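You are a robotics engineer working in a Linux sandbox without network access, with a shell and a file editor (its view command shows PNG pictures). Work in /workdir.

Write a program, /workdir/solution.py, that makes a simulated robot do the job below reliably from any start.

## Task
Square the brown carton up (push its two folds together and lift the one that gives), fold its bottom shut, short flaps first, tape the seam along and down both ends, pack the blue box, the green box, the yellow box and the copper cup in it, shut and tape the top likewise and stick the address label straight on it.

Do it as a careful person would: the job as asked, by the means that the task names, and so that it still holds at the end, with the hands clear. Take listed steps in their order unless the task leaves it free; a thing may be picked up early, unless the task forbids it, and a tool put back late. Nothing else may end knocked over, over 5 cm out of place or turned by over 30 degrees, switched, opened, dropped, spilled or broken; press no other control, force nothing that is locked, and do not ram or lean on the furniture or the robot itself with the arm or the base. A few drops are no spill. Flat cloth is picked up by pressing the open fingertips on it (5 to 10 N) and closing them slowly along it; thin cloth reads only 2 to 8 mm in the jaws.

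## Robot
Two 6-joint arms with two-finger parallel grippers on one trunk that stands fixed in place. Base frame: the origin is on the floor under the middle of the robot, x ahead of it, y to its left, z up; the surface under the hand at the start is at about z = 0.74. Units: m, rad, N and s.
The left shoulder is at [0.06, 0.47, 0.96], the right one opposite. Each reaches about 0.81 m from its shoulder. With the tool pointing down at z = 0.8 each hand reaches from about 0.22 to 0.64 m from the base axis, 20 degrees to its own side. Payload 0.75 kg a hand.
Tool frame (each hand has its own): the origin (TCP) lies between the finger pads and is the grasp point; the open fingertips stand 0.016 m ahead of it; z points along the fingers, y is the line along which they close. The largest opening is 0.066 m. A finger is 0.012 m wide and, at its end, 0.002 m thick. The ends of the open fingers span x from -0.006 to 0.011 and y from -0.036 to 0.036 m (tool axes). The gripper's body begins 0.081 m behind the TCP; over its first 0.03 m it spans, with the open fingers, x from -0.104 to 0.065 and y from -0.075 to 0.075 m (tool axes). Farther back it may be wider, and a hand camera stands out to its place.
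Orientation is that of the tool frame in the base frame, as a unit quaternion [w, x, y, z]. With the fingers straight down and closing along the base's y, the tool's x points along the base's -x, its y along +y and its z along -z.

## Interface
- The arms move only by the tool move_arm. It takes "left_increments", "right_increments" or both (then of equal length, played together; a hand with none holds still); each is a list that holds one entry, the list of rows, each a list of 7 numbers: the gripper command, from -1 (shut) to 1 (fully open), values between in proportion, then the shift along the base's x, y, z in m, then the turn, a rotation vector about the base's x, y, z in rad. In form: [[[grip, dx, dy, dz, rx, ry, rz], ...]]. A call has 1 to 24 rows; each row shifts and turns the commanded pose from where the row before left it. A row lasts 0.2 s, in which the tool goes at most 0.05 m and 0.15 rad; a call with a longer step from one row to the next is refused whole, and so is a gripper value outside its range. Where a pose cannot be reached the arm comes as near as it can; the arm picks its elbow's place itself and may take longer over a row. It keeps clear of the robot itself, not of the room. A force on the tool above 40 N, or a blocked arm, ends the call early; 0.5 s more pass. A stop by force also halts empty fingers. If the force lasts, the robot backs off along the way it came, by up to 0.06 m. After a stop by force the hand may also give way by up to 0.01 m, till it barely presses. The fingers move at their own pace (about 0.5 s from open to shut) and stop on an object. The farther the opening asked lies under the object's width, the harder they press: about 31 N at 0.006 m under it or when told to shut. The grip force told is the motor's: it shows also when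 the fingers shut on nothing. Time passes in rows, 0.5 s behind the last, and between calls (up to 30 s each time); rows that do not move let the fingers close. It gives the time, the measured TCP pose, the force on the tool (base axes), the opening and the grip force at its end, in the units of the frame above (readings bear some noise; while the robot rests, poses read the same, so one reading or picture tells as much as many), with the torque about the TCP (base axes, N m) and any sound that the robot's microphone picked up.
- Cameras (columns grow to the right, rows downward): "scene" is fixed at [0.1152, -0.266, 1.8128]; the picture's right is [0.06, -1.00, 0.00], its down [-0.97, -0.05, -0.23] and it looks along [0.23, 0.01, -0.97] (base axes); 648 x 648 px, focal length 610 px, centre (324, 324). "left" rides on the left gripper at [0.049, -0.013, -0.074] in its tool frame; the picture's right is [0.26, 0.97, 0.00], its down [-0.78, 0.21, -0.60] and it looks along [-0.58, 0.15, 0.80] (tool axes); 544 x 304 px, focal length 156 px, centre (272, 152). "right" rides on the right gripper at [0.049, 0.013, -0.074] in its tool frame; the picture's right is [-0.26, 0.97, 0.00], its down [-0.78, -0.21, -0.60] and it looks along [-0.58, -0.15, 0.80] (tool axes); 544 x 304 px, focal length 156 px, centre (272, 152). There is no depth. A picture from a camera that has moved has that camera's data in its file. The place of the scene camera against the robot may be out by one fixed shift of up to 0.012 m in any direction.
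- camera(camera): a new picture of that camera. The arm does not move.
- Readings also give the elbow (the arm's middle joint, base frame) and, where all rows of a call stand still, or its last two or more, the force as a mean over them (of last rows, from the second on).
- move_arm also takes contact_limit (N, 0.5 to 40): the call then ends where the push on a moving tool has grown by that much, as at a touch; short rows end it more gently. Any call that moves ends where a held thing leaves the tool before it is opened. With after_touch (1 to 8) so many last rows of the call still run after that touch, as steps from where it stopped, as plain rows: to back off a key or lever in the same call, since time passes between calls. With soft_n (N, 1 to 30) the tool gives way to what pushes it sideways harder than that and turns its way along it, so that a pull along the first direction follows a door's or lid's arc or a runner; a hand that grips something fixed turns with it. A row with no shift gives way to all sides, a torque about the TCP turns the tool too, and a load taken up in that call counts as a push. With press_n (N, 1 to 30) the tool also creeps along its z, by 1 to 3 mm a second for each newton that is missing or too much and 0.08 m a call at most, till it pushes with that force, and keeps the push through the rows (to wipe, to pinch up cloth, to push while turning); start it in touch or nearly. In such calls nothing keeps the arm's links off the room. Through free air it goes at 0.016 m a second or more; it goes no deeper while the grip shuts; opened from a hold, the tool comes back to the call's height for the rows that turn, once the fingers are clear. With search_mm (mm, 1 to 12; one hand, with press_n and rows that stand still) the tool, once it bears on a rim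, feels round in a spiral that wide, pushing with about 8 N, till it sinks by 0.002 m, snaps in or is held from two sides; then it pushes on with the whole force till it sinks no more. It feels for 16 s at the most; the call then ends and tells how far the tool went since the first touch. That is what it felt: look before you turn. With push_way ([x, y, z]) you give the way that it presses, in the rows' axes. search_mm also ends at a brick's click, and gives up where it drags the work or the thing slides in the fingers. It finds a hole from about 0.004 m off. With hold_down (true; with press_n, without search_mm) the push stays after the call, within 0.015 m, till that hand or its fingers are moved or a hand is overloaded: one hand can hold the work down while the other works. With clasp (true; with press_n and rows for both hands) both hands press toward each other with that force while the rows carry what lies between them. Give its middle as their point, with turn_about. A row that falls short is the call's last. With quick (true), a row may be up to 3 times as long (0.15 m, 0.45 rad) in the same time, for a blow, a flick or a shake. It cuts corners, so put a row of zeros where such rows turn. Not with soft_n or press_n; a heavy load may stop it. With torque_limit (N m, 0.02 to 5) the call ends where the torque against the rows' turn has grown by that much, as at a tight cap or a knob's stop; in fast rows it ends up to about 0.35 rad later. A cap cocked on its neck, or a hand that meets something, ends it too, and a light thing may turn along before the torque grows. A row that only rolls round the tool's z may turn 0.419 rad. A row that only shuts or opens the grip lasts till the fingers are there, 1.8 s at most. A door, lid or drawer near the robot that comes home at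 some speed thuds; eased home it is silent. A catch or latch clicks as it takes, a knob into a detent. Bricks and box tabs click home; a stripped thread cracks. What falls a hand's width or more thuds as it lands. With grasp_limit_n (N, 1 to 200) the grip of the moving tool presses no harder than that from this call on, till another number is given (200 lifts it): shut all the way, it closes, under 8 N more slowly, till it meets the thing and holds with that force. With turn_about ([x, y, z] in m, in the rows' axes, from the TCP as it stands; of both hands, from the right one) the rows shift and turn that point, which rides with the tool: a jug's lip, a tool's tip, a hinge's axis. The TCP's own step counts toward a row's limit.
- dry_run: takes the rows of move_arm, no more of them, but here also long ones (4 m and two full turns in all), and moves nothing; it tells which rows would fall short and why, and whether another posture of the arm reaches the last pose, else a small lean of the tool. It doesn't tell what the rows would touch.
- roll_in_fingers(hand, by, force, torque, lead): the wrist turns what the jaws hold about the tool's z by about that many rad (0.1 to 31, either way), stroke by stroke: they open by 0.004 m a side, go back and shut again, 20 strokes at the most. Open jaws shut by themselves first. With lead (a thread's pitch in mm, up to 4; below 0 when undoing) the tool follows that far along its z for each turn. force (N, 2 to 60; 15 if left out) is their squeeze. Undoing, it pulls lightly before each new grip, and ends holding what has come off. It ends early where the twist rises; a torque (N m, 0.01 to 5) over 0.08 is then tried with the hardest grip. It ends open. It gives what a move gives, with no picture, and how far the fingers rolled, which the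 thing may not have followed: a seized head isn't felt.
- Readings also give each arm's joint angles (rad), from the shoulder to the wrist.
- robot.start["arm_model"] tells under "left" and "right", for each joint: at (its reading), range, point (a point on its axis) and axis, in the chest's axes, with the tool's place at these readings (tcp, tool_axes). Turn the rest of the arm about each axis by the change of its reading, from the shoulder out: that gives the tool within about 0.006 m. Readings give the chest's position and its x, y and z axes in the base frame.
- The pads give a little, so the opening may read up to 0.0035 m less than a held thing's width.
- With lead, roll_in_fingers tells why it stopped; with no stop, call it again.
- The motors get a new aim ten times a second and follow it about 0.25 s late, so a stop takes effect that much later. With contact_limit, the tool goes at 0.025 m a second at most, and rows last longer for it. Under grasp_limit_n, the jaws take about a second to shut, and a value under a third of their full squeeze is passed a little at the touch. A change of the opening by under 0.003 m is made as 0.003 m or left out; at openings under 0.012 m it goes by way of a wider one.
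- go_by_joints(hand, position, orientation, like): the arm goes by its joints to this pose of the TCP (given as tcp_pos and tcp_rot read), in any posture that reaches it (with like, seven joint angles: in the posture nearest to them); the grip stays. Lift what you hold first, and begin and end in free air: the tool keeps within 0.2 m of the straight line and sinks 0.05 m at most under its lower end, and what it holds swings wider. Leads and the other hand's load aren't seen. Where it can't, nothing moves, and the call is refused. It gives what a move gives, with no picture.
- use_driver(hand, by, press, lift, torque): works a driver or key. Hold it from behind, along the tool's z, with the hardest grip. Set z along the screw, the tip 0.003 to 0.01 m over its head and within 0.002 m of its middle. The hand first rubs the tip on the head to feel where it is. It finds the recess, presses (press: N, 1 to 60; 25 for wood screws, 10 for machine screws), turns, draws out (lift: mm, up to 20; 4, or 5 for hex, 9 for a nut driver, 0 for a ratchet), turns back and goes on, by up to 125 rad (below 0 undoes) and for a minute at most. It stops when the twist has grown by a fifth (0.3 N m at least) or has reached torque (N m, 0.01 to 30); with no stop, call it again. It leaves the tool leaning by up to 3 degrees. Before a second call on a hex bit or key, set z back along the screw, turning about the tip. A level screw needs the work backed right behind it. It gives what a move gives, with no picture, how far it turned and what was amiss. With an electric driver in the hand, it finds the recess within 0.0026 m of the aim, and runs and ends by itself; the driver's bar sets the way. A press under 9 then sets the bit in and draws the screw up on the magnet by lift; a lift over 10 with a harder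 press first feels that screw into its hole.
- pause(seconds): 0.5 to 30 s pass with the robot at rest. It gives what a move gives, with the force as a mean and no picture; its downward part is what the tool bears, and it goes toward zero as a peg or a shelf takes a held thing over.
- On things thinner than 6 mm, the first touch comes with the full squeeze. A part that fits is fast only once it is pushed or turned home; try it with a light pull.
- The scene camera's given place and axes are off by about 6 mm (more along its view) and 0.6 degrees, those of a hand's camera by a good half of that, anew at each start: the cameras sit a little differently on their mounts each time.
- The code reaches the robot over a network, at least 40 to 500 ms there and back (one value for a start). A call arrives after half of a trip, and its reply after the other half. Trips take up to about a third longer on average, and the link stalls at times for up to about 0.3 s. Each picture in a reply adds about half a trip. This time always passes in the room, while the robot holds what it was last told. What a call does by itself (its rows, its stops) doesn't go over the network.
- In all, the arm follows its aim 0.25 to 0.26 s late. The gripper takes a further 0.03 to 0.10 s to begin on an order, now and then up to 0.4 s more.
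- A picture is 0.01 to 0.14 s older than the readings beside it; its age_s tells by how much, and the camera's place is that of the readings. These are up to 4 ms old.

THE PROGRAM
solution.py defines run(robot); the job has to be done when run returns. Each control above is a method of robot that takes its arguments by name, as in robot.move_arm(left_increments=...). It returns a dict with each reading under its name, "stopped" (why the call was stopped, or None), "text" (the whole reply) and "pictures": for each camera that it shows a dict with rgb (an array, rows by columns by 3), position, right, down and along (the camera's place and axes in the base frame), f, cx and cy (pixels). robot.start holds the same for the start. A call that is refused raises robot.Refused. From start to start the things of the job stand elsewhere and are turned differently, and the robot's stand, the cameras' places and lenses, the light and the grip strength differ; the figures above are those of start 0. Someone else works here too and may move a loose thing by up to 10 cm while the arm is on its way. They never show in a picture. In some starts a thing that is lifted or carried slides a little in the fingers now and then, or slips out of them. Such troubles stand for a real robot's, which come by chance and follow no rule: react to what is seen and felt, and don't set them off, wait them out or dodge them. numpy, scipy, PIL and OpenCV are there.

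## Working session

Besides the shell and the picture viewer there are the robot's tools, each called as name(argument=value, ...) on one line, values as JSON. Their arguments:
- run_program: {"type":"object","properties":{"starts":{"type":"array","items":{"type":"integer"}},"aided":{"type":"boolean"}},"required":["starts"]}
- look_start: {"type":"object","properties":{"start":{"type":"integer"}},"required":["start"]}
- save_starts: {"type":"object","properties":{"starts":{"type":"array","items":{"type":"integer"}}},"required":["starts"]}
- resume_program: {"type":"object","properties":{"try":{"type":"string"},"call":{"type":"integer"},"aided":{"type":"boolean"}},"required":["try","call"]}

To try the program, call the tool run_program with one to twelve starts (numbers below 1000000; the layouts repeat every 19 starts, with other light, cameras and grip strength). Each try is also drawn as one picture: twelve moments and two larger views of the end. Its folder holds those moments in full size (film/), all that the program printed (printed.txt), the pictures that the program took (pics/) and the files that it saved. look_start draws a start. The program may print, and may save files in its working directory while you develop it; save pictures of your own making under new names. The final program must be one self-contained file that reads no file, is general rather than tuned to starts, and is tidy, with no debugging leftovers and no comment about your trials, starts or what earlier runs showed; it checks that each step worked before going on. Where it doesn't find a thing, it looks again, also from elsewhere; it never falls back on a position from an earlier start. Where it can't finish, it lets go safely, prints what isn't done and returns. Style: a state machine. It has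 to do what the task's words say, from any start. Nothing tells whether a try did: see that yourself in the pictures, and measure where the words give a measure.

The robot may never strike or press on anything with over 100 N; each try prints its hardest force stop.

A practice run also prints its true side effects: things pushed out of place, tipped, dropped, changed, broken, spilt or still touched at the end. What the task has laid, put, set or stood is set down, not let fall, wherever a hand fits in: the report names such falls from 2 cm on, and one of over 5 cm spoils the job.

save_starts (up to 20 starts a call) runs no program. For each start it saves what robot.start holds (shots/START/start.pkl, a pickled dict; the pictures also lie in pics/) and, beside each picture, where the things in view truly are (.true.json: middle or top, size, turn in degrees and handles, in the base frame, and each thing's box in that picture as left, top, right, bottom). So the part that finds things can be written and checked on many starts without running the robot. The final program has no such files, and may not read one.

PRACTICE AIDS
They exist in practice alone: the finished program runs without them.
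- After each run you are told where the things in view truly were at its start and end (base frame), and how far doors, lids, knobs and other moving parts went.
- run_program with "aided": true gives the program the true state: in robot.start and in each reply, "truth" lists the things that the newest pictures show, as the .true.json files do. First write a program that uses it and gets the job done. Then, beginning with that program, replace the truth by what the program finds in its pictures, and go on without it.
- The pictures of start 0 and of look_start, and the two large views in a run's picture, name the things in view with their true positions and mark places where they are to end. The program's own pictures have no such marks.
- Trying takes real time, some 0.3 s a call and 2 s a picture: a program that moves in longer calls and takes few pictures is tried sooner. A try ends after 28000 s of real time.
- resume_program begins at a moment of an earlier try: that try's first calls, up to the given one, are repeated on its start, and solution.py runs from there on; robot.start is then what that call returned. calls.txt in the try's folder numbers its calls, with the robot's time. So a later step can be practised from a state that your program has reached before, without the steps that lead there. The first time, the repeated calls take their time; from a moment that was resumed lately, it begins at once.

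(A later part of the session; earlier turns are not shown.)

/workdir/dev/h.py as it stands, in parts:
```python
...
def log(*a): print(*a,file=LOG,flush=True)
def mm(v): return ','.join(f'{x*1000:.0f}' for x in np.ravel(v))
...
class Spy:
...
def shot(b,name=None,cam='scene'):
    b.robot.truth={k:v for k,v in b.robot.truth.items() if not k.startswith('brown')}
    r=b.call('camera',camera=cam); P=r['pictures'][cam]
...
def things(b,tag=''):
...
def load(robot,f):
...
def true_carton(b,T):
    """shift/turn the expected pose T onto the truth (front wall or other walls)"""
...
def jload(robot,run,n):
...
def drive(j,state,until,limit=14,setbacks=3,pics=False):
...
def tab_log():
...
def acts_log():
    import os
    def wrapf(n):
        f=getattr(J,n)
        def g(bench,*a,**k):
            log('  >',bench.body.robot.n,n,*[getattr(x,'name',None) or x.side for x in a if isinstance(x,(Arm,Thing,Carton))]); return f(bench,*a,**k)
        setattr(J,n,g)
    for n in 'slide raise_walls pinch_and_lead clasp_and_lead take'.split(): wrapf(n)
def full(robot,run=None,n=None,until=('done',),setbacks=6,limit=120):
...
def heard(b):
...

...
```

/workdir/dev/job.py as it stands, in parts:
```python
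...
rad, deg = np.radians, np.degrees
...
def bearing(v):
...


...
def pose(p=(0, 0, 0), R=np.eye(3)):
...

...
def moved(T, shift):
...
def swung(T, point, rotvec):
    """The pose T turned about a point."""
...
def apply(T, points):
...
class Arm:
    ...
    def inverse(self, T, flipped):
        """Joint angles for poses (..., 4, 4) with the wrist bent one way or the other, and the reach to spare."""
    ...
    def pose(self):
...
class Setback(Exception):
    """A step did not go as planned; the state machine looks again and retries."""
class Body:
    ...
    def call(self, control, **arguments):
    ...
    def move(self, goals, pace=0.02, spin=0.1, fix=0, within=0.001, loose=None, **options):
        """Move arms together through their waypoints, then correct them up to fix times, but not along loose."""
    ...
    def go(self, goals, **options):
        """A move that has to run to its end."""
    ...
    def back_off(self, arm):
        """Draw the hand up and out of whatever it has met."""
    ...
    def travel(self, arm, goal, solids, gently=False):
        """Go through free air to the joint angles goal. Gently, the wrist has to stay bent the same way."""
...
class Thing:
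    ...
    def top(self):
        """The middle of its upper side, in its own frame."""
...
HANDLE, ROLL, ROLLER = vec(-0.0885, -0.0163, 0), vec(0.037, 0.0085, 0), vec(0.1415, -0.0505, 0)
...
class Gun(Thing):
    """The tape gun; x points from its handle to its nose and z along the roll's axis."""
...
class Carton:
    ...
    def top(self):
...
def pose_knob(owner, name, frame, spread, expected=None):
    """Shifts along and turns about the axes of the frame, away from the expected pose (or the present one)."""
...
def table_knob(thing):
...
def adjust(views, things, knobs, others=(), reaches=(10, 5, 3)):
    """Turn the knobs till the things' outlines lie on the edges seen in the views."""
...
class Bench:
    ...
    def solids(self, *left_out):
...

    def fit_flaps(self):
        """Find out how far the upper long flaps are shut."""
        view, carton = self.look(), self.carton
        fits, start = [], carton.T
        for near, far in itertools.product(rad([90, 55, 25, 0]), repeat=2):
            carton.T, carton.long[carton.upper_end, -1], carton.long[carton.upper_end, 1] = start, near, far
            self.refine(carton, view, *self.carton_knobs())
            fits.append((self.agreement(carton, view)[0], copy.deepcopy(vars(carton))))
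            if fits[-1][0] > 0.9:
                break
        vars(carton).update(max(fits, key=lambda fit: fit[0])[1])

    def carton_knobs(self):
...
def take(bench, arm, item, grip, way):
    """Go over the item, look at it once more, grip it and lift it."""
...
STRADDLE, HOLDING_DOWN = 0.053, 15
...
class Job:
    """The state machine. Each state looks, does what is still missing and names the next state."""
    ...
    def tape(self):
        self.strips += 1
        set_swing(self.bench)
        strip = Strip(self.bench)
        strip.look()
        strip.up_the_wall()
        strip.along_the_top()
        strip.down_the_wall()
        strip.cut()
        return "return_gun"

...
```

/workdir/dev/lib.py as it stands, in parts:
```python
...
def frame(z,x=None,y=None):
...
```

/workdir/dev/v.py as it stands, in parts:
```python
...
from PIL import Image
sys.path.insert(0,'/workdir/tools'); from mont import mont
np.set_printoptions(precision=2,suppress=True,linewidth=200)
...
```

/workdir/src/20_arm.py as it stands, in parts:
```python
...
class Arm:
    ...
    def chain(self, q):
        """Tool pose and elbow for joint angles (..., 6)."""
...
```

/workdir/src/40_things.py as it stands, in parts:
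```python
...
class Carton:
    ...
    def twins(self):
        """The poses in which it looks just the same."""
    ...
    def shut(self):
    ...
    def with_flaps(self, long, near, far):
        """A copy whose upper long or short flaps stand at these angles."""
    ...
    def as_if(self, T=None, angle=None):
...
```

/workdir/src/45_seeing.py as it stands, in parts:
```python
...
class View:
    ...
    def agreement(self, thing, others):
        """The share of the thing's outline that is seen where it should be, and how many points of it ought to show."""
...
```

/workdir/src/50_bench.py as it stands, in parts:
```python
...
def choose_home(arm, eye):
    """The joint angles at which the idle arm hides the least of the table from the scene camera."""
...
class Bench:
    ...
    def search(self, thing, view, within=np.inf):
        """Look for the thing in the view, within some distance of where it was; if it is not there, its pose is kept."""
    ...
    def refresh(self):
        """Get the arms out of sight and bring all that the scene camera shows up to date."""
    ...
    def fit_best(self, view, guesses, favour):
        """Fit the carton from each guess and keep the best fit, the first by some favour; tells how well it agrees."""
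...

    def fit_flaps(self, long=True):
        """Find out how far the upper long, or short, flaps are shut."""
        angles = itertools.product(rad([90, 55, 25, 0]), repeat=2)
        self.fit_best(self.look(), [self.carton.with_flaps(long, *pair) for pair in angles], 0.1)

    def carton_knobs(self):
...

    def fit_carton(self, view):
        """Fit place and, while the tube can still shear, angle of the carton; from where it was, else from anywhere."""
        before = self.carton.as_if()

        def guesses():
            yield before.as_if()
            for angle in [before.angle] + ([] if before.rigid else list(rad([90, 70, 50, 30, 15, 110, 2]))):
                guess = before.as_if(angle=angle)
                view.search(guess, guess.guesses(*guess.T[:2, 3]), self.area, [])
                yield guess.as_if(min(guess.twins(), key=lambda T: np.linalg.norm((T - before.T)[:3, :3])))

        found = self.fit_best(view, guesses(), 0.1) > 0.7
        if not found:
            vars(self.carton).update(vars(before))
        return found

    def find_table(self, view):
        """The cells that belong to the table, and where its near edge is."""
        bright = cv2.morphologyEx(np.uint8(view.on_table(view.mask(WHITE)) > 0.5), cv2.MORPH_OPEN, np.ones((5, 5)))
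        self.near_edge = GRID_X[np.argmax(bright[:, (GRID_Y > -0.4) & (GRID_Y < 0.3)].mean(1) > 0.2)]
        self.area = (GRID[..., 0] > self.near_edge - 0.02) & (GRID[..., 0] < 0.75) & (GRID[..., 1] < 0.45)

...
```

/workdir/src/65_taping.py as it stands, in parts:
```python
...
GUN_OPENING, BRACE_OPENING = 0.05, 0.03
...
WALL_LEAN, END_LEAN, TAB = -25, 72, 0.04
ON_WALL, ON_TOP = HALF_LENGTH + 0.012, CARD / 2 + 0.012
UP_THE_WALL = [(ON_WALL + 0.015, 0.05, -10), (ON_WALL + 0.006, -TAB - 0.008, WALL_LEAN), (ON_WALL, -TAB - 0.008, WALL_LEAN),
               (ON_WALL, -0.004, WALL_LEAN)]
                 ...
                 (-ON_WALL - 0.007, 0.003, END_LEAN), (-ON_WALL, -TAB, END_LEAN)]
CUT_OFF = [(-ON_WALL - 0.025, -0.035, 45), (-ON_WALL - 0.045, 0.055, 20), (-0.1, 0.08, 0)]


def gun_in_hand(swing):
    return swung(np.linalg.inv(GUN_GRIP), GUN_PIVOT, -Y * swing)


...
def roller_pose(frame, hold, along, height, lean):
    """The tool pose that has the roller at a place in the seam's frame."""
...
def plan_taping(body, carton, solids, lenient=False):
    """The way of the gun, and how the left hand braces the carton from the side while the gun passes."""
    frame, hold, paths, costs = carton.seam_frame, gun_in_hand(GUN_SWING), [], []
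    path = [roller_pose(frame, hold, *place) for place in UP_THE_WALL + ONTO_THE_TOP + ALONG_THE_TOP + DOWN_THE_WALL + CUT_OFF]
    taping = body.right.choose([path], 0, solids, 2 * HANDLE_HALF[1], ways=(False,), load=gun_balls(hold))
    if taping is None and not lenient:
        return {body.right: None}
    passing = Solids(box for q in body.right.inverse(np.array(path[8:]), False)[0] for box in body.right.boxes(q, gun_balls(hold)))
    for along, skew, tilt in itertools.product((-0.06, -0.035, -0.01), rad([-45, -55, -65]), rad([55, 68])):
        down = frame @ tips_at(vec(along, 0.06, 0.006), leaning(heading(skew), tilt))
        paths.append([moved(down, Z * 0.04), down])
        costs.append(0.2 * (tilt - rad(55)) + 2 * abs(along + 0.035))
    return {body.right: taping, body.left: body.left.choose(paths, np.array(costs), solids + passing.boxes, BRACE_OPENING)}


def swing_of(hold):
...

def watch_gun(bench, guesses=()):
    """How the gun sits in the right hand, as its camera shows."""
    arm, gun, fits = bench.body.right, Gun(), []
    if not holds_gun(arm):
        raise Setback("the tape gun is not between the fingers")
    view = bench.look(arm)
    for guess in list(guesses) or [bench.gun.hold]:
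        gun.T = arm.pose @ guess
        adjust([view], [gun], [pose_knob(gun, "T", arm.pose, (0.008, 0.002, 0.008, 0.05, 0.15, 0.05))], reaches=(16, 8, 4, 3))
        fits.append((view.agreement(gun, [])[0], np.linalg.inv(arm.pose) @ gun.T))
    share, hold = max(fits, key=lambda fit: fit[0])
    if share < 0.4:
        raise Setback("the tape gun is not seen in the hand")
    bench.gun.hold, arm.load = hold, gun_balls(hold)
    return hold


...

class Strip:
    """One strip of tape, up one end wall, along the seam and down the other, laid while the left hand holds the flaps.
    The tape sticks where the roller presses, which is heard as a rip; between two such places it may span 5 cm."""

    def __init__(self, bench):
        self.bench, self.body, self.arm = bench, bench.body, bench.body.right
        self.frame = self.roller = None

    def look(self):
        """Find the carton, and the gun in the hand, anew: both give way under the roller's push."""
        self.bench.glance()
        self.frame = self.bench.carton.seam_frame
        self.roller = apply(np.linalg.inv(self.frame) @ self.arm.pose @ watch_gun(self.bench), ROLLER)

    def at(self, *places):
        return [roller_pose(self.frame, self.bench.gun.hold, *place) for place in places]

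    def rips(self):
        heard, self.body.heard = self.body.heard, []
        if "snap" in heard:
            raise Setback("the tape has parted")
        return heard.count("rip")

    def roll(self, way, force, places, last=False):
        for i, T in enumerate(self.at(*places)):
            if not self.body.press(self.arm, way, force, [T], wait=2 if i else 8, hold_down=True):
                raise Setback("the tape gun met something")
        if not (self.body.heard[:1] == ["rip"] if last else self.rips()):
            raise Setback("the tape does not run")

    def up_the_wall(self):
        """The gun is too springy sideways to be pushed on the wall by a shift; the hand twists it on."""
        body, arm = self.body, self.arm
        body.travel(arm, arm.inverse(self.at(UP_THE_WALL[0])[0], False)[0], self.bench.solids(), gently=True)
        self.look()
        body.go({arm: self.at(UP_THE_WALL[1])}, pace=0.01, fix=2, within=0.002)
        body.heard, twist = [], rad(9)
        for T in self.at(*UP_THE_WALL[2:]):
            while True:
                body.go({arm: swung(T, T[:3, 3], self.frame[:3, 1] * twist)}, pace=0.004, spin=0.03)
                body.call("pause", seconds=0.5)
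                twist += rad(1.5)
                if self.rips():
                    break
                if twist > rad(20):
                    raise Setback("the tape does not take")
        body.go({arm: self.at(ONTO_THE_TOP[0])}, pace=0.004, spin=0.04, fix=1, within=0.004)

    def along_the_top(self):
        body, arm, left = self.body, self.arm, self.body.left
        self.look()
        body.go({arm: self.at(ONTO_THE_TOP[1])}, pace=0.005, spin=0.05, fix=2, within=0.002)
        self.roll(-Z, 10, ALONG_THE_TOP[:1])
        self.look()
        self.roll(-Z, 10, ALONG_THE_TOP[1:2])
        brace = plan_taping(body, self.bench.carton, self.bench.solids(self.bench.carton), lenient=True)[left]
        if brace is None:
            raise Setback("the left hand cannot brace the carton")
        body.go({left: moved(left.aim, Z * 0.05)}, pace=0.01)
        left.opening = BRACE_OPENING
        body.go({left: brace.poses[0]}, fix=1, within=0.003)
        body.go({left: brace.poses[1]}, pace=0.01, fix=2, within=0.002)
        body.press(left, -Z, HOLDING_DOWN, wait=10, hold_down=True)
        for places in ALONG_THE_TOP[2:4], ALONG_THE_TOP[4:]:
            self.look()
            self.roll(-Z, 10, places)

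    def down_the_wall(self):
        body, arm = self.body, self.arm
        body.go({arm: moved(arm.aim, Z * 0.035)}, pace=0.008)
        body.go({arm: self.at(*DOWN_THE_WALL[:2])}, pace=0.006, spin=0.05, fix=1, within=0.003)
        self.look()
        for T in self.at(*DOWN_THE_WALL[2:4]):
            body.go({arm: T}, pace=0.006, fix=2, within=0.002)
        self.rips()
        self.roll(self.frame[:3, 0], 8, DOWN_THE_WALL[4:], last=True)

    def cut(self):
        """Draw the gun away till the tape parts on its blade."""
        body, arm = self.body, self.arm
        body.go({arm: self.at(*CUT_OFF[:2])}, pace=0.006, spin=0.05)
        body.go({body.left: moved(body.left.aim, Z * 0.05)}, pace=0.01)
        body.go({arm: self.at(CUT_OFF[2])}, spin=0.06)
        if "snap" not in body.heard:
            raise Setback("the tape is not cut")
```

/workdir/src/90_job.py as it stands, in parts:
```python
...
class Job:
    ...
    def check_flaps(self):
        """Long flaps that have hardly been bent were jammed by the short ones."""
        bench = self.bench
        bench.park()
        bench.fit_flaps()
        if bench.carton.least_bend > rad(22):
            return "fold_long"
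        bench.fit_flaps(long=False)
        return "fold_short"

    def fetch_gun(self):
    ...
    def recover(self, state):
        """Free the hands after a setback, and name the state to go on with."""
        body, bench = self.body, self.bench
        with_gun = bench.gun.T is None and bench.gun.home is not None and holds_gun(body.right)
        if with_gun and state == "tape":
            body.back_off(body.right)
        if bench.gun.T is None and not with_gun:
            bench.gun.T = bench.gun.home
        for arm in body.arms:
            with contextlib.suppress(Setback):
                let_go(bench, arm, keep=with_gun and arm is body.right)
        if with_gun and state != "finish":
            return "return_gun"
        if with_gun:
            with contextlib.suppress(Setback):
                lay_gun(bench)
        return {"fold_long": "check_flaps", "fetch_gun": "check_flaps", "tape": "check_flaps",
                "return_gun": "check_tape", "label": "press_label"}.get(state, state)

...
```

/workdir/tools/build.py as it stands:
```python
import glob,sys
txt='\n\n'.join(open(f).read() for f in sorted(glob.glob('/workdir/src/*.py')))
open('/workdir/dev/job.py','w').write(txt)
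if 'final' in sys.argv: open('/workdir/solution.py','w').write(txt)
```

```bash
cd /workdir; cat > /tmp/e2.py <<'E'
import sys; sys.path.insert(0,'/workdir/tools'); from sub import *
s=open('/workdir/src/65_taping.py').read()
a=s.index('class Strip:')
s=s[:a]+'''class Strip:
    """One strip of tape, up one end wall, along the seam and down the other, laid while the left hand holds the flaps.
    The tape sticks where the roller presses on the seam, which is heard as a rip; between two such places it may span 5 cm."""

    def __init__(self, bench):
        self.bench, self.body, self.arm = bench, bench.body, bench.body.right
        self.frame = self.stray = None
        self.asides, self.aside = itertools.cycle(ASIDES), 0.0
        self.twist, self.misses = rad(9), 0

    def look(self):
        """Find the carton and the gun anew, in the same views: both give way under the roller's push."""
        bench, arm, gun = self.bench, self.arm, Gun()
        views = [bench.look(), bench.look(self.body.left), bench.look(arm)]
        gun.T = arm.pose @ watch_gun(bench, view=views[-1])
        knobs = [pose_knob(view, "error", pose(), [0.002] * 3 + [0.01] * 3) for view in views[1:]]
        adjust(views, [gun, bench.carton], knobs + [gun_knob(gun, arm), table_knob(bench.carton), *bench.carton_knobs()], reaches=(10, 6, 4, 3))
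        self.frame, bench.gun.hold = bench.carton.seam_frame, np.linalg.inv(arm.pose) @ gun.T
        self.stray = apply(np.linalg.inv(self.frame) @ gun.T, ROLLER)[1] - self.aside

    def at(self, place, shift=np.zeros(3)):
        return moved(roller_pose(self.frame @ pose(Y * self.aside), self.bench.gun.hold, *place), shift)

    def rips(self):
        heard, self.body.heard = self.body.heard, []
        if "snap" in heard:
            raise Setback("the tape has parted")
        return heard.count("rip")

    def try_aside(self):
        self.aside, self.misses = next(self.asides), self.misses + 1
        if self.misses > 2 * len(ASIDES):
            raise Setback("the tape does not take")

    def press(self, way, goals, wait):
        if not self.body.press(self.arm, way, ROLLING, goals, wait=wait, hold_down=True):
            raise Setback("the tape gun met something")

    def lift(self, way):
        self.body.go({self.arm: moved(self.arm.aim, -way * 0.018)}, pace=0.006, fix=1, within=0.005)
        self.look()

    def land(self, way, place):
        """Set the roller down. If it jumps off the seam as it lands, the next attempt allows for that."""
        shift = -way * 0.008
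        for attempts_left in (2, 1, 0):
            self.body.go({self.arm: self.at(place, shift)}, pace=0.005, spin=0.05, fix=2, within=0.002)
            self.press(way, [], 8)
            self.look()
            if abs(self.stray) < OFF_SEAM or not attempts_left or "snap" in self.body.heard:
                return
            shift = shift - self.frame[:3, 1] * np.clip(self.stray, -0.012, 0.012)
            self.lift(way)

    def roll(self, places):
        """Roll on along the top. Where the tape has not run for two stretches, go back and aim a little aside."""
        here = stuck = 0
        while here + 1 < len(places):
            if here - stuck > 1:
                self.try_aside()
                here, self.stray = stuck, np.inf
            if abs(self.stray) > OFF_SEAM:
                self.lift(-Z)
                self.land(-Z, places[here])
            here += 1
            self.press(-Z, [self.at(places[here])], 2)
            self.look()
            stuck = here if self.rips() else stuck

    def twist_on(self, place):
        """The gun is too springy sideways to be pushed on the wall by a shift; the hand twists it on. True at a rip."""
        T = self.at(place)
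        for twist in np.arange(self.twist, self.twist + rad(10), rad(1.5)):
            self.body.go({self.arm: swung(T, T[:3, 3], self.frame[:3, 1] * min(twist, rad(20)))}, pace=0.004, spin=0.03)
            self.body.call("pause", seconds=0.5)
            if self.rips():
                self.twist = twist + rad(1.5)
                return True
        return False

    def up_the_wall(self):
        body, arm = self.body, self.arm
        self.look()
        body.travel(arm, arm.inverse(self.at(UP_THE_WALL[0]), False)[0], self.bench.solids(), gently=True)
        self.look()
        body.heard, touching = [], False
        for place in UP_THE_WALL[1:]:
            while not (touching and self.twist_on(place)):
                if touching:
                    self.try_aside()
                body.go({arm: self.at(place, self.frame[:3, 0] * 0.012)}, pace=0.008, spin=0.05, fix=1, within=0.003)
                self.look()
                body.go({arm: self.at(place, self.frame[:3, 0] * 0.006)}, pace=0.005, fix=2, within=0.002)
                touching = True
        body.go({arm: self.at(ONTO_THE_TOP)}, pace=0.004, spin=0.04, fix=1, within=0.004)

    def along_the_top(self):
        body, left = self.body, self.body.left
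        self.look()
        self.land(-Z, ALONG_THE_TOP[0])
        self.roll(ALONG_THE_TOP[:4])
        brace = plan_taping(body, self.bench.carton, self.bench.solids(self.bench.carton), lenient=True)[left]
        if brace is None:
            raise Setback("the left hand cannot brace the carton")
        body.go({left: moved(left.aim, Z * 0.05)}, pace=0.01)
        left.opening = BRACE_OPENING
        body.go({left: brace.poses[0]}, fix=1, within=0.003)
        body.go({left: brace.poses[1]}, pace=0.01, fix=2, within=0.002)
        body.press(left, -Z, HOLDING_DOWN, wait=10, hold_down=True)
        self.look()
        self.roll(ALONG_THE_TOP[3:])

    def down_the_wall(self):
        body, arm = self.body, self.arm
        body.go({arm: moved(arm.aim, Z * 0.035)}, pace=0.008)
        body.go({arm: [self.at(place) for place in OVER_THE_END[:2]]}, pace=0.006, spin=0.05, fix=1, within=0.003)
        self.look()
        body.go({arm: self.at(OVER_THE_END[2])}, pace=0.006, fix=2, within=0.002)
        self.rips()
        self.land(self.frame[:3, 0], DOWN_THE_WALL[0])
        if "snap" not in body.heard:
            self.press(self.frame[:3, 0], [self.at(DOWN_THE_WALL[1])], 2)

    def cut(self):
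        """Draw the gun away till the tape parts on its blade."""
        body, arm = self.body, self.arm
        body.go({arm: [self.at(place) for place in CUT_OFF]}, pace=0.006, spin=0.05)
        if "snap" not in body.heard:
            body.move({arm: moved(arm.aim, Z * 0.06)}, pace=0.008)
        body.go({body.left: moved(body.left.aim, Z * 0.05)}, pace=0.01)
'''
open('/workdir/src/65_taping.py','w').write(s)
a=s.index('UP_THE_WALL = ['); b=s.index('CUT_OFF = [')
sub('65',s[a:b],'''UP_THE_WALL = [(ON_WALL + 0.015, 0.05, -10), (ON_WALL, -TAB - 0.008, WALL_LEAN), (ON_WALL, -0.004, WALL_LEAN)]
ONTO_THE_TOP = (ON_WALL + 0.006, 0.035, -22)
ALONG_THE_TOP = [(along, ON_TOP, -5) for along in np.linspace(0.106, -0.107, 8)]
OVER_THE_END = [(-0.11, 0.035, 20), (-ON_WALL - 0.01, 0.028, END_LEAN), (-ON_WALL - 0.01, 0.012, END_LEAN)]
DOWN_THE_WALL = [(-ON_WALL, 0.003, END_LEAN), (-ON_WALL, -TAB - 0.015, END_LEAN - 7)]
''','''def gun_in_hand(''','''def gun_in_hand(''','''(-0.1, 0.08, 0)]
''','''(-0.1, 0.08, 0)]
# The roller's push; how far it may stray from its aim; its aims beside the seam, should the tape not take.
ROLLING, OFF_SEAM, ASIDES = 8, 0.008, (0.009, -0.009, 0)
''','''    path = [roller_pose(frame, hold, *place) for place in UP_THE_WALL + ONTO_THE_TOP + ALONG_THE_TOP + DOWN_THE_WALL + CUT_OFF]
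''','''    path = [roller_pose(frame, hold, *place) for place in (
        *UP_THE_WALL, ONTO_THE_TOP, *ALONG_THE_TOP, *OVER_THE_END, DOWN_THE_WALL[0], (-ON_WALL, -TAB, END_LEAN), *CUT_OFF)]
''','''def watch_gun(bench, guesses=()):
''','''def gun_knob(gun, arm):
    return pose_knob(gun, "T", arm.pose, (0.008, 0.002, 0.008, 0.05, 0.15, 0.05))


def watch_gun(bench, guesses=(), view=None):
''','''    view = bench.look(arm)
    for guess''','''    view = view or bench.look(arm)
    for guess''','''[pose_knob(gun, "T", arm.pose, (0.008, 0.002, 0.008, 0.05, 0.15, 0.05))], reaches''','''[gun_knob(gun, arm)], reaches''')
sub('90','''        strip.look()
''','')
E
python3 /tmp/e2.py; python3 tools/build.py; cat > /tmp/t.py <<'E'
import pickle,glob
from job import *
j,n,truth,st=pickle.load(open(glob.glob('/workdir/runs/127_start59/ck_430.pkl')[0],'rb'))
print(truth['red tape gun']); print([k for k in truth if 'tape' in k])
E
tools/py /tmp/t.py; sed -n 35,50p dev/virtual.py | cut -c1-260
```

```text
{'name': 'red tape gun', 'centre': [0.475, -0.485, 0.958], 'size': [0.307, 0.125, 0.058], 'yaw': 14.0, 'tilt': 63, 'foot_top_z': [0.807, 1.109], 'handles': [[0.438, -0.512, 1.041]]}
['red tape gun']
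for n,d in dict(slide=(3,(0,2)),pinch_and_lead=(3,(0,2)),clasp_and_lead=(8,(0,3)),fold_short_flaps=(3,(0,1))).items(): after(n,lambda *a,d=d:drift(*d))
after('up_the_wall',lambda s:drift(8,(6,3)),Strip)
acts=[]
for n,k in dict(slide='s',raise_walls='W',pinch_and_lead='p',clasp_and_lead='C',fold_short_flaps='S',fold_long_flaps='L',lay_gun='T',lay_label='A').items(): after(n,lambda *a,k=k:acts.append(k))
after('take',lambda b,a,i,*r:acts.append(f'({a.side[0]}{i.name[0]})'))
def go(s,seed,verbose=False):
    global W,state,rng,SEED; SEED=seed; rng=np.random.default_rng(seed*100+s); notes.clear(); acts.clear()
    W=pickle.load(open('/workdir/dev/layouts.pkl','rb'))[s]; j=Job.__new__(Job); j.body,j.bench=W.body,W; j.strips=j.steps_done=0; W.body.n=0
    for a in W.body.arms: a.offsets=rng.normal(0,1,6)*JOINT_SPREAD*.7*(seed>0); at(a,HOME); a.read_base=a.base; a.read_pose=a.reading(HOME); W.body.rebase(a)
    state='square'; t=time.time(); sb=[]
    for k in range(70):
        if state=='done' or len(sb)>1: break
        c=W.carton; pickle.dump(j,open(f'/tmp/vj_{s}_{k}.pkl','wb'))
        if verbose: print(k,state,mm(c.T[:2,3]),'%.0f'%deg(bearing(c.T[:3,0])),c.way[0],''.join(acts[-3:]),'%.0fs'%(time.time()-t),flush=True)
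        try: state=getattr(j,state)()
        except Setback as e: sb.append(f'{k} {state}: {e} @{traceback.extract_tb(e.__traceback__)[-1].name}'); state=j.recover(state); break
```

```bash
cd /workdir; sed -i 's/\bHOME\b/HOMES[0]/g' dev/layouts.py dev/virtual.py; sed -i 's/j.strips=j.steps_done=0; W.body.n=0/j.trued=j.steps_done=0; W.body.n=0; W.eye=vec(.1,-.26,1.8)\n    for a in W.body.arms: a.home=HOMES[0]/' dev/virtual.py
cat >> dev/h.py <<'E'

def patch(j):
    for k,v in dict(trued=0,steps_done=1).items(): vars(j).setdefault(k,v)
    w=j.bench; vars(w).setdefault('eye',w.cameras[None].given[:3,3])
    for a in j.body.arms:
        if vars(a).get('home') is None: a.home=choose_home(a,w.eye)
def strip_log():
    lk=Strip.look
    def look(s):
        lk(s); w=s.bench; b=s.body; G=np.linalg.inv(s.frame)@s.arm.pose@w.gun.hold; t=b.robot.truth.get('red tape gun'); tr=''
        if t and 'handles' in t:
            try:
                F=np.linalg.inv(w.carton.as_if(true_carton(b,w.carton.T)).seam_frame); c,h=apply(F,[t['centre'],t['handles'][0]]); dc,dh=c-G[:3,3],h-apply(G,HANDLE)
                tr='true y %.0f (c %s)'%(1000*(apply(G,ROLLER)+dc+(dc-dh)*1.6)[1],mm(dc))
            except Exception as e: tr='?'
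        d=G[:3,0]; log('   look',b.robot.n,mm(apply(G,ROLLER)),'ln%.0f tl%.0f sw%.0f'%(deg(math.atan2(d[0],-d[2])),deg(math.asin(-G[2,2])),deg(swing_of(w.gun.hold))),tr,'aside',mm([s.aside]))
    Strip.look=look
def full(robot,run=None,n=None,until=('done',),setbacks=6,limit=120):
    t=time.time(); acts_log(); strip_log(); tab_log()
    j,s=jload(robot,run,n) if run else (Job(Spy(robot)),'survey')
    drive(j,s,until,limit,setbacks); shot(j.body,'end'); things(j.body); log('real %.0f s'%(time.time()-t))
E
sed -i "s/'slide raise_walls pinch_and_lead clasp_and_lead take'/'slide raise_walls pinch_and_lead clasp_and_lead take true_up'/" dev/h.py
cat > /tmp/t.py <<'E'
from v import *
import glob
for run in ('127_start59','127_start63','127_start64'):
  for f in sorted(glob.glob(f'/workdir/runs/{run}/ck_sb*.pkl'))[:4]:
    j,n,truth,last=pickle.load(open(f,'rb')); w=j.bench; v,Ts,cv=last[-1]; v.error=pose()
    if v.camera.arm: continue
    vars(w.carton).update(cv); t=time.time()
    tf=' '.join(''.join(x[0] if x!='back' else 'k' for x in k.split()[2:4])+f"{t['now']:.0f}" for k,t in sorted(truth.items()) if k.startswith('brown') and abs(t.get('now',0))>4)
    w.look=lambda *a:v
    if run[-2:]=='59': w.fit_flaps(); r=w.agreement(w.carton,v)[0]
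    elif run[-2:]=='64': w.fit_flaps(); w.fit_flaps(long=False); r=w.fit_carton(v)
    else: r=w.fit_carton(v)
    C=w.carton; print(run,n,r,mm(C.T[:2,3]),'%.0f a%.0f'%(deg(bearing(C.T[:3,0])),deg(C.angle)),deg(list(C.long.values())).round(),deg(list(C.short.values())).round(),tf,'%.0fs'%(time.time()-t))
E
tools/py /tmp/t.py
cat > solution.py <<'E'
import sys; sys.path.insert(0,'/workdir/dev')
from h import *
def run(robot): full(robot,'127_start59',415,until=('pack','fold_long'),setbacks=1)
E
```

```text
127_start59 848 0.75 360,-256 -45 a90 [90. 90.  1.  2.] [90. 90.  0.  0.] kb90 kw90 fb90 lb90 lw90 rb90 rw90 5s
127_start63 291 True 437,-11 -152 a6 [ 5.  3.  6. 15.] [0. 0. 0. 0.] kw178 1s
127_start63 316 True 431,5 -159 a11 [ 5.  5. 16. 11.] [0. 0. 0. 0.] kw178 1s
127_start63 320 True 431,5 -160 a9 [ 2.  7. 14.  5.] [0. 0. 0. 0.]  0s
127_start63 324 True 431,5 -160 a9 [ 2.  7. 14.  5.] [0. 0. 0. 0.]  0s
127_start64 203 True 363,-225 -83 a20 [25. -4.  2.  2.] [90. 90.  0.  0.] kw119 lw61 5s
127_start64 312 True 362,-229 -87 a18 [55.  0.  0.  0.] [90. 90.  0.  0.] kw139 lw41 4s
127_start64 424 True 357,-224 -81 a17 [25.  0.  0.  1.] [90. 90.  0.  0.] kw112 lw68 5s
127_start64 619 False 333,-156 -34 a66 [90. 90. -4.  6.] [90. 90.  0.  0.] kw115 lw65 rw65 17s
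```

```bash
cd /workdir; cat > /tmp/e3.py <<'E'
import sys; sys.path.insert(0,'/workdir/tools'); from sub import *
s=open('/workdir/src/50_bench.py').read()
c=s.index('    def fit_carton'); d=s.index('    def find_table')
sub('50',s[c:d],'''    def fit_carton(self, view):
        """Fit place and, while the tube can still shear, angle of the carton: from where it was, else from anywhere,
        else with its flaps otherwise."""
        before = self.carton.as_if()

        def searched(model, angles):
            for angle in [model.angle] + list(rad([] if model.rigid else angles)):
                guess = model.as_if(angle=angle)
                view.search(guess, guess.guesses(*guess.T[:2, 3]), self.area, [])
                yield guess.as_if(min(guess.twins(), key=lambda T: np.linalg.norm((T - before.T)[:3, :3])))

        refolded = (guess for short, long in rad([(0, 0), (90, 0), (90, 55), (90, 90)])
                    for guess in searched(before.with_flaps(False, short, short).with_flaps(True, long, long), [] if long else [70, 110]))
        found = (self.fit_best(view, itertools.chain([before.as_if()], searched(before, [90, 70, 50, 30, 15, 110, 2])), 0.1) > 0.7
                 or before.angle > rad(60) and self.fit_best(view, refolded, 0) > 0.75)
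        if not found:
            vars(self.carton).update(vars(before))
        return found

''','''    def fit_flaps(self, long=True):
        """Find out how far the upper long, or short, flaps are shut."""
        angles = itertools.product(rad([90, 55, 25, 0]), repeat=2)
        self.fit_best(self.look(), [self.carton.with_flaps(long, *pair) for pair in angles], 0.1)
''','''    def fit_flaps(self):
        """Find out how far the upper long flaps are shut; False, and nothing is changed, if no angles agree with the view."""
        before, angles = self.carton.as_if(), itertools.product(rad([90, 55, 25, 0]), repeat=2)
        found = self.fit_best(self.look(), [before.with_flaps(True, *pair) for pair in angles], 0.1) > 0.65
        if not found:
            vars(self.carton).update(vars(before))
        return found
''')
sub('90','''        bench.fit_flaps()
        if bench.carton.least_bend > rad(22):
            return "fold_long"
        bench.fit_flaps(long=False)
        return "fold_short"
''','''        if not bench.fit_flaps():
            bench.refresh()
        return "fold_long" if bench.carton.least_bend > rad(22) else "fold_short"
''')
E
python3 /tmp/e3.py; python3 tools/build.py; sed -i "s/if run\[-2:\]=='59'.*/if run[-2:]=='59': r=w.fit_flaps()/; s/elif run\[-2:\]=='64'.*/elif run[-2:]=='64': r=(n>600 and w.fit_flaps(),w.fit_carton(v))/; s/('127_start59','127_start63','127_start64')/('127_start59','127_start64')/" /tmp/t.py; tools/py /tmp/t.py
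```

```text
127_start59 848 True 360,-256 -45 a90 [90. 90.  1.  2.] [90. 90.  0.  0.] kb90 kw90 fb90 lb90 lw90 rb90 rw90 5s
127_start64 203 (False, np.True_) 362,-226 -83 a20 [0. 0. 0. 0.] [0. 0. 0. 0.] kw119 lw61 0s
127_start64 312 (False, np.True_) 362,-229 -87 a18 [0. 0. 0. 0.] [0. 0. 0. 0.] kw139 lw41 0s
127_start64 424 (False, np.True_) 357,-224 -81 a17 [0. 0. 0. 1.] [0. 0. 0. 0.] kw112 lw68 0s
127_start64 619 (np.False_, np.True_) 338,-153 -9 a66 [-3.  2. -1.  2.] [0. 0. 0. 0.] kw115 lw65 rw65 13s
```

resume_program(try="127_start59", call=415, aided=true)

```text
start 59: the program ran to its end; ended at 805 s after 108 calls; force stops 0; side effects: spares carton back bottom is still touched; spares tape gun is still touched; picture: runs/132_start59/film.png
truly, at the start (base frame, m): brown carton middle [0.42, -0.125, 0.742], turned -90.0 degrees; blue box middle [0.539, 0.047, 0.756], turned -13.0 degrees; brown carton inside top [0.375, -0.125, 0.818], turned -90.0 degrees; green box middle [0.354, 0.036, 0.754], turned -15.0 degrees; yellow box middle [0.414, 0.164, 0.752], turned -107.0 degrees; copper cup middle [0.351, 0.262, 0.761], turned -135.0 degrees; address label middle [0.52, 0.185, 0.815], turned -90.0 degrees; brown carton left bottom flap middle [0.335, -0.09, 0.748], turned to 0.0 degrees (shut 90.0, open 0.0); brown carton front bottom flap middle [0.331, -0.125, 0.742], turned to 0.0 degrees (shut 90.0, open 0.0); brown carton left wall middle [0.42, -0.09, 0.748], turned to 2.0 degrees (shut 90.0, open 0.0); brown carton back bottom flap middle [0.331, -0.275, 0.751], turned to 0.0 degrees (shut 90.0, open 0.0); brown carton left top flap middle [0.505, -0.09, 0.748], turned to 0.0 degrees (shut 90.0, open 0.0); brown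 carton back wall middle [0.42, -0.275, 0.751], turned to 178.0 degrees (shut 90.0, open 0.0); brown carton front top flap middle [0.509, -0.125, 0.742], turned to 0.0 degrees (shut 90.0, open 0.0); label feeder middle [0.546, 0.185, 0.777], turned -90.0 degrees; brown carton back top flap middle [0.509, -0.275, 0.751], turned to 0.0 degrees (shut 90.0, open 0.0)
truly, at the end (base frame, m): brown carton middle [0.314, -0.277, 0.866], turned -39.0 degrees; blue box middle [0.31, 0.351, 0.756], turned -150.0 degrees; brown carton inside top [0.362, -0.217, 0.911], turned -39.0 degrees; green box middle [0.312, 0.162, 0.754], turned 180.0 degrees; yellow box middle [0.414, 0.164, 0.752], turned -107.0 degrees; copper cup middle [0.351, 0.262, 0.761], turned -135.0 degrees; address label middle [0.52, 0.185, 0.815], turned -90.0 degrees; brown carton back bottom flap middle [0.386, -0.187, 0.916], turned to 90.4 degrees (shut 90.0, open 0.0); brown carton back wall middle [0.41, -0.157, 0.866], turned to 90.2 degrees (shut 90.0, open 0.0); brown carton left bottom flap middle [0.305, -0.171, 0.912], turned to 90.8 degrees (shut 90.0, open 0.0); brown carton front bottom flap middle [0.338, -0.247, 0.917], turned to 90.3 degrees (shut 90.0, open 0.0); brown carton left wall middle [0.275, -0.147, 0.866], turned to 89.8 degrees (shut 90.0, open 0.0); red tape gun middle [0.164, -0.059, 1.022], turned -38.0 degrees; brown carton right bottom flap middle [0.42, -0.263, 0.912], turned to 90.8 degrees (shut 90.0, open 0.0); brown carton back top flap middle [0.407, -0.161, 0.777], turned to 7.5 degrees (shut 90.0, open 0.0); brown carton right wall middle [0.45, -0.287, 0.866], turned to 89.8 degrees (shut 90.0, open 0.0)
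truly, parts that move: brown carton left bottom flap turns from 90 (shut) to 0 (open) degrees: 0 at the start, 0 to 90.9 on the way, 90.8 at the end; brown carton front bottom flap turns from 90 (shut) to 0 (open) degrees: 0 at the start, 0 to 90.4 on the way, 90.3 at the end; brown carton left wall turns from 90 (shut) to 0 (open) degrees: 2 at the start, 2 to 89.8 on the way, 89.8 at the end; brown carton back bottom flap turns from 90 (shut) to 0 (open) degrees: 0 at the start, 0 to 90.4 on the way, 90.4 at the end; brown carton left top flap turns from 90 (shut) to 0 (open) degrees: 0 at the start, 0 to 0 on the way, 0 at the end; brown carton back wall turns from 90 (shut) to 0 (open) degrees: 178 at the start, 90.2 to 178 on the way, 90.2 at the end; brown carton front top flap turns from 90 (shut) to 0 (open) degrees: 0 at the start, 0 to 6.2 on the way, 6.1 at the end; brown carton back top flap turns from 90 (shut) to 0 (open) degrees: 0 at the start, 0 to 7.5 on the way, 7.5 at the end
```

```bash
cd /workdir; cut -c1-170 runs/132_start59/log.txt | sed "s/\['heard: //"
```

```text
415 fetch_gun
428 tape
   look 444 59,-139,57 ln1 tl-0 sw47 true y -134 (c -1,5,0) aside 0
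   look 448 141,2,50 ln-9 tl1 sw47 true y 9 (c -2,6,1) aside 0
   look 453 132,-1,-52 ln-26 tl-1 sw47 true y 8 (c -1,6,1) aside 0
    459 rip']
    461 rip, rip']
   look 467 146,-3,28 ln-18 tl-0 sw46 true y 3 (c -1,6,1) aside 0
    470 rip']
   look 473 93,-2,11 ln-7 tl0 sw45 true y 3 (c -3,4,1) aside 0
    474 rip']
   look 477 74,-1,11 ln-5 tl0 sw44 true y 2 (c -2,4,1) aside 0
    478 rip']
   look 481 46,-0,11 ln-5 tl0 sw44 true y 3 (c -2,3,1) aside 0
    482 rip, rip']
   look 485 15,1,11 ln-5 tl0 sw44 true y 4 (c -2,3,1) aside 0
   look 494 11,2,12 ln-5 tl0 sw44 true y 5 (c -0,3,-0) aside 0
    495 rip']
   look 498 -15,-0,12 ln-5 tl-0 sw44 true y 4 (c -1,3,-0) aside 0
    499 rip, rip']
   look 502 -46,-2,12 ln-5 tl-0 sw43 true y 2 (c -2,3,0) aside 0
    503 rip, rip']
   look 506 -79,0,12 ln-5 tl0 sw44 true y 1 (c -0,2,0) aside 0
    507 rip']
   look 510 -124,15,5 ln-8 tl3 sw48 true y -2 (c -0,-7,-2) aside 0
    511 rip, snap']
   look 518 -139,-16,38 ln74 tl-1 sw44 true y -16 (c 0,-2,1) aside 0
  SETBACK 521 the tape has parted ['tape', 'down_the_wall', 'rips']
522 END tape cart(1,-0;0) labe(4,-1;-0) gree(4,-4;0) yell(4,-0;-1) blue(6,-1;0) copp(4,-0;-33) leaf(2,-2;0)
523  address(520,185,815)y-90t0 blue(310,351,756)y-150t0 copper(351,262,761)y-135t0 green(312,162,754)y180t0 yellow(414,164,752)y-107t0
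real 130 s
```

```bash
cd /workdir; sed -i 's/np.linspace(0.106, -0.107, 8)/np.linspace(0.106, -0.094, 8)/' src/65_taping.py; python3 tools/build.py
```

```text
(no output)
```

resume_program(try="127_start59", call=415, aided=true)

```text
start 59: the program ran to its end; ended at 899 s after 160 calls; force stops 0; side effects: none; picture: runs/133_start59/film.png
truly, at the start (base frame, m): brown carton middle [0.42, -0.125, 0.742], turned -90.0 degrees; blue box middle [0.539, 0.047, 0.756], turned -13.0 degrees; brown carton inside top [0.375, -0.125, 0.818], turned -90.0 degrees; green box middle [0.354, 0.036, 0.754], turned -15.0 degrees; yellow box middle [0.414, 0.164, 0.752], turned -107.0 degrees; copper cup middle [0.351, 0.262, 0.761], turned -135.0 degrees; address label middle [0.52, 0.185, 0.815], turned -90.0 degrees; brown carton left bottom flap middle [0.335, -0.09, 0.748], turned to 0.0 degrees (shut 90.0, open 0.0); brown carton front bottom flap middle [0.331, -0.125, 0.742], turned to 0.0 degrees (shut 90.0, open 0.0); brown carton left wall middle [0.42, -0.09, 0.748], turned to 2.0 degrees (shut 90.0, open 0.0); brown carton back bottom flap middle [0.331, -0.275, 0.751], turned to 0.0 degrees (shut 90.0, open 0.0); brown carton left top flap middle [0.505, -0.09, 0.748], turned to 0.0 degrees (shut 90.0, open 0.0); brown carton back wall middle [0.42, -0.275, 0.751], turned to 178.0 degrees (shut 90.0, open 0.0); brown carton front top flap middle [0.509, -0.125, 0.742], turned to 0.0 degrees (shut 90.0, open 0.0); label feeder middle [0.546, 0.185, 0.777], turned -90.0 degrees; brown carton back top flap middle [0.509, -0.275, 0.751], turned to 0.0 degrees (shut 90.0, open 0.0)
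truly, at the end (base frame, m): brown carton middle [0.315, -0.283, 0.866], turned -37.0 degrees; blue box middle [0.31, 0.351, 0.756], turned -150.0 degrees; brown carton inside top [0.361, -0.222, 0.911], turned -37.0 degrees; green box middle [0.312, 0.162, 0.754], turned 180.0 degrees; yellow box middle [0.414, 0.164, 0.752], turned -107.0 degrees; copper cup middle [0.351, 0.262, 0.761], turned -135.0 degrees; address label middle [0.52, 0.185, 0.815], turned -90.0 degrees; brown carton front bottom flap middle [0.338, -0.253, 0.917], turned to 90.3 degrees (shut 90.0, open 0.0); brown carton right bottom flap middle [0.42, -0.266, 0.913], turned to 90.6 degrees (shut 90.0, open 0.0); red tape gun middle [0.448, -0.495, 0.769], turned 12.0 degrees; brown carton right wall middle [0.451, -0.288, 0.866], turned to 89.7 degrees (shut 90.0, open 0.0); brown carton left bottom flap middle [0.302, -0.178, 0.913], turned to 90.5 degrees (shut 90.0, open 0.0)
truly, parts that move: brown carton left bottom flap turns from 90 (shut) to 0 (open) degrees: 0 at the start, 0 to 90.9 on the way, 90.5 at the end; brown carton front bottom flap turns from 90 (shut) to 0 (open) degrees: 0 at the start, 0 to 90.4 on the way, 90.3 at the end; brown carton left wall turns from 90 (shut) to 0 (open) degrees: 2 at the start, 2 to 89.8 on the way, 89.7 at the end; brown carton back bottom flap turns from 90 (shut) to 0 (open) degrees: 0 at the start, 0 to 90.4 on the way, 90.3 at the end; brown carton left top flap turns from 90 (shut) to 0 (open) degrees: 0 at the start, 0 to 0 on the way, 0 at the end; brown carton back wall turns from 90 (shut) to 0 (open) degrees: 178 at the start, 90.2 to 178 on the way, 90.3 at the end; brown carton front top flap turns from 90 (shut) to 0 (open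) degrees: 0 at the start, 0 to 6.2 on the way, 1.4 at the end; brown carton back top flap turns from 90 (shut) to 0 (open) degrees: 0 at the start, 0 to 7.8 on the way, 1.8 at the end
```

```bash
cd /workdir; cut -c1-170 runs/133_start59/log.txt | sed "s/\['heard: //" | tail -n +16
```

```text
    494 rip']
   look 503 20,-1,11 ln-5 tl-0 sw43 true y 1 (c -2,3,1) aside 0
    504 rip']
   look 507 -9,-1,11 ln-5 tl-0 sw43 true y 4 (c -2,4,1) aside 0
    508 rip, rip']
   look 511 -37,-1,10 ln-5 tl0 sw43 true y 1 (c -2,2,1) aside 0
    512 rip']
   look 515 -64,0,10 ln-5 tl-0 sw43 true y 4 (c -2,3,2) aside 0
    516 rip, rip']
   look 519 -96,1,11 ln-5 tl0 sw43 true y 1 (c -1,-1,2) aside 0
   look 527 -139,1,26 ln72 tl3 sw43 true y 2 (c -0,-2,2) aside 0
    531 rip']
   look 534 -127,-5,-32 ln67 tl-1 sw43 true y -4 (c 2,-2,-1) aside 0
    535 rip']
    537 snap']
539 return_gun
556 check_tape
    560 seen C(362,-222) y-37 r0 a90/90 s90,90,0,0 l90,90,2,3 [kb90 fb90 lb90 rb91] err cart(1,-1;0)
   tape 0 scene ###########################
   tape 0 left ##########################
   tape 1 right ##################........
574 END pack cart(1,-1;0) labe(4,-1;-0) tape(-0,-1;0) gree(4,-4;0) yell(4,-0;-1) blue(6,-1;0) copp(4,-0;-33) leaf(2,-2;0)
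575  address(520,185,815)y-90t0 blue(310,351,756)y-150t0 copper(351,262,761)y-135t0 green(312,162,754)y180t0 yellow(414,164,752)y-107t0
real 176 s
```

```bash
cd /workdir; python3 - <<'E'
import sys; sys.path.insert(0,'/workdir/tools'); from sub import *
sub('90','''        if with_gun and state == "tape":
            body.back_off(body.right)
''','''        if with_gun and state == "tape":
            with contextlib.suppress(Setback):
                body.back_off(body.right)
''')
E
python3 tools/build.py; cat > solution.py <<'E'
import sys; sys.path.insert(0,'/workdir/dev')
from h import *
def run(robot): full(robot,setbacks=4)
E
cat tools/sm; nproc
```

```text
#!/bin/bash
# summary of the last N runs
for d in $(ls -d /workdir/runs/*|tail -${1:-1}); do echo "== $(basename $d)"; awk '/^[0-9]+ [a-z_]+$/{s=$2; if(s!=p)printf "%s:%s ",s,$1; p=s} /SETBACK|Error|recover failed|END|real |  ! |refused/{print "\n" substr($0,1,170); p=""} /heard.*(thud|crack|tear|clatter)/{print "\n" substr($0,1,90)}' $d/log.txt | grep -v '^$'; done
2
```

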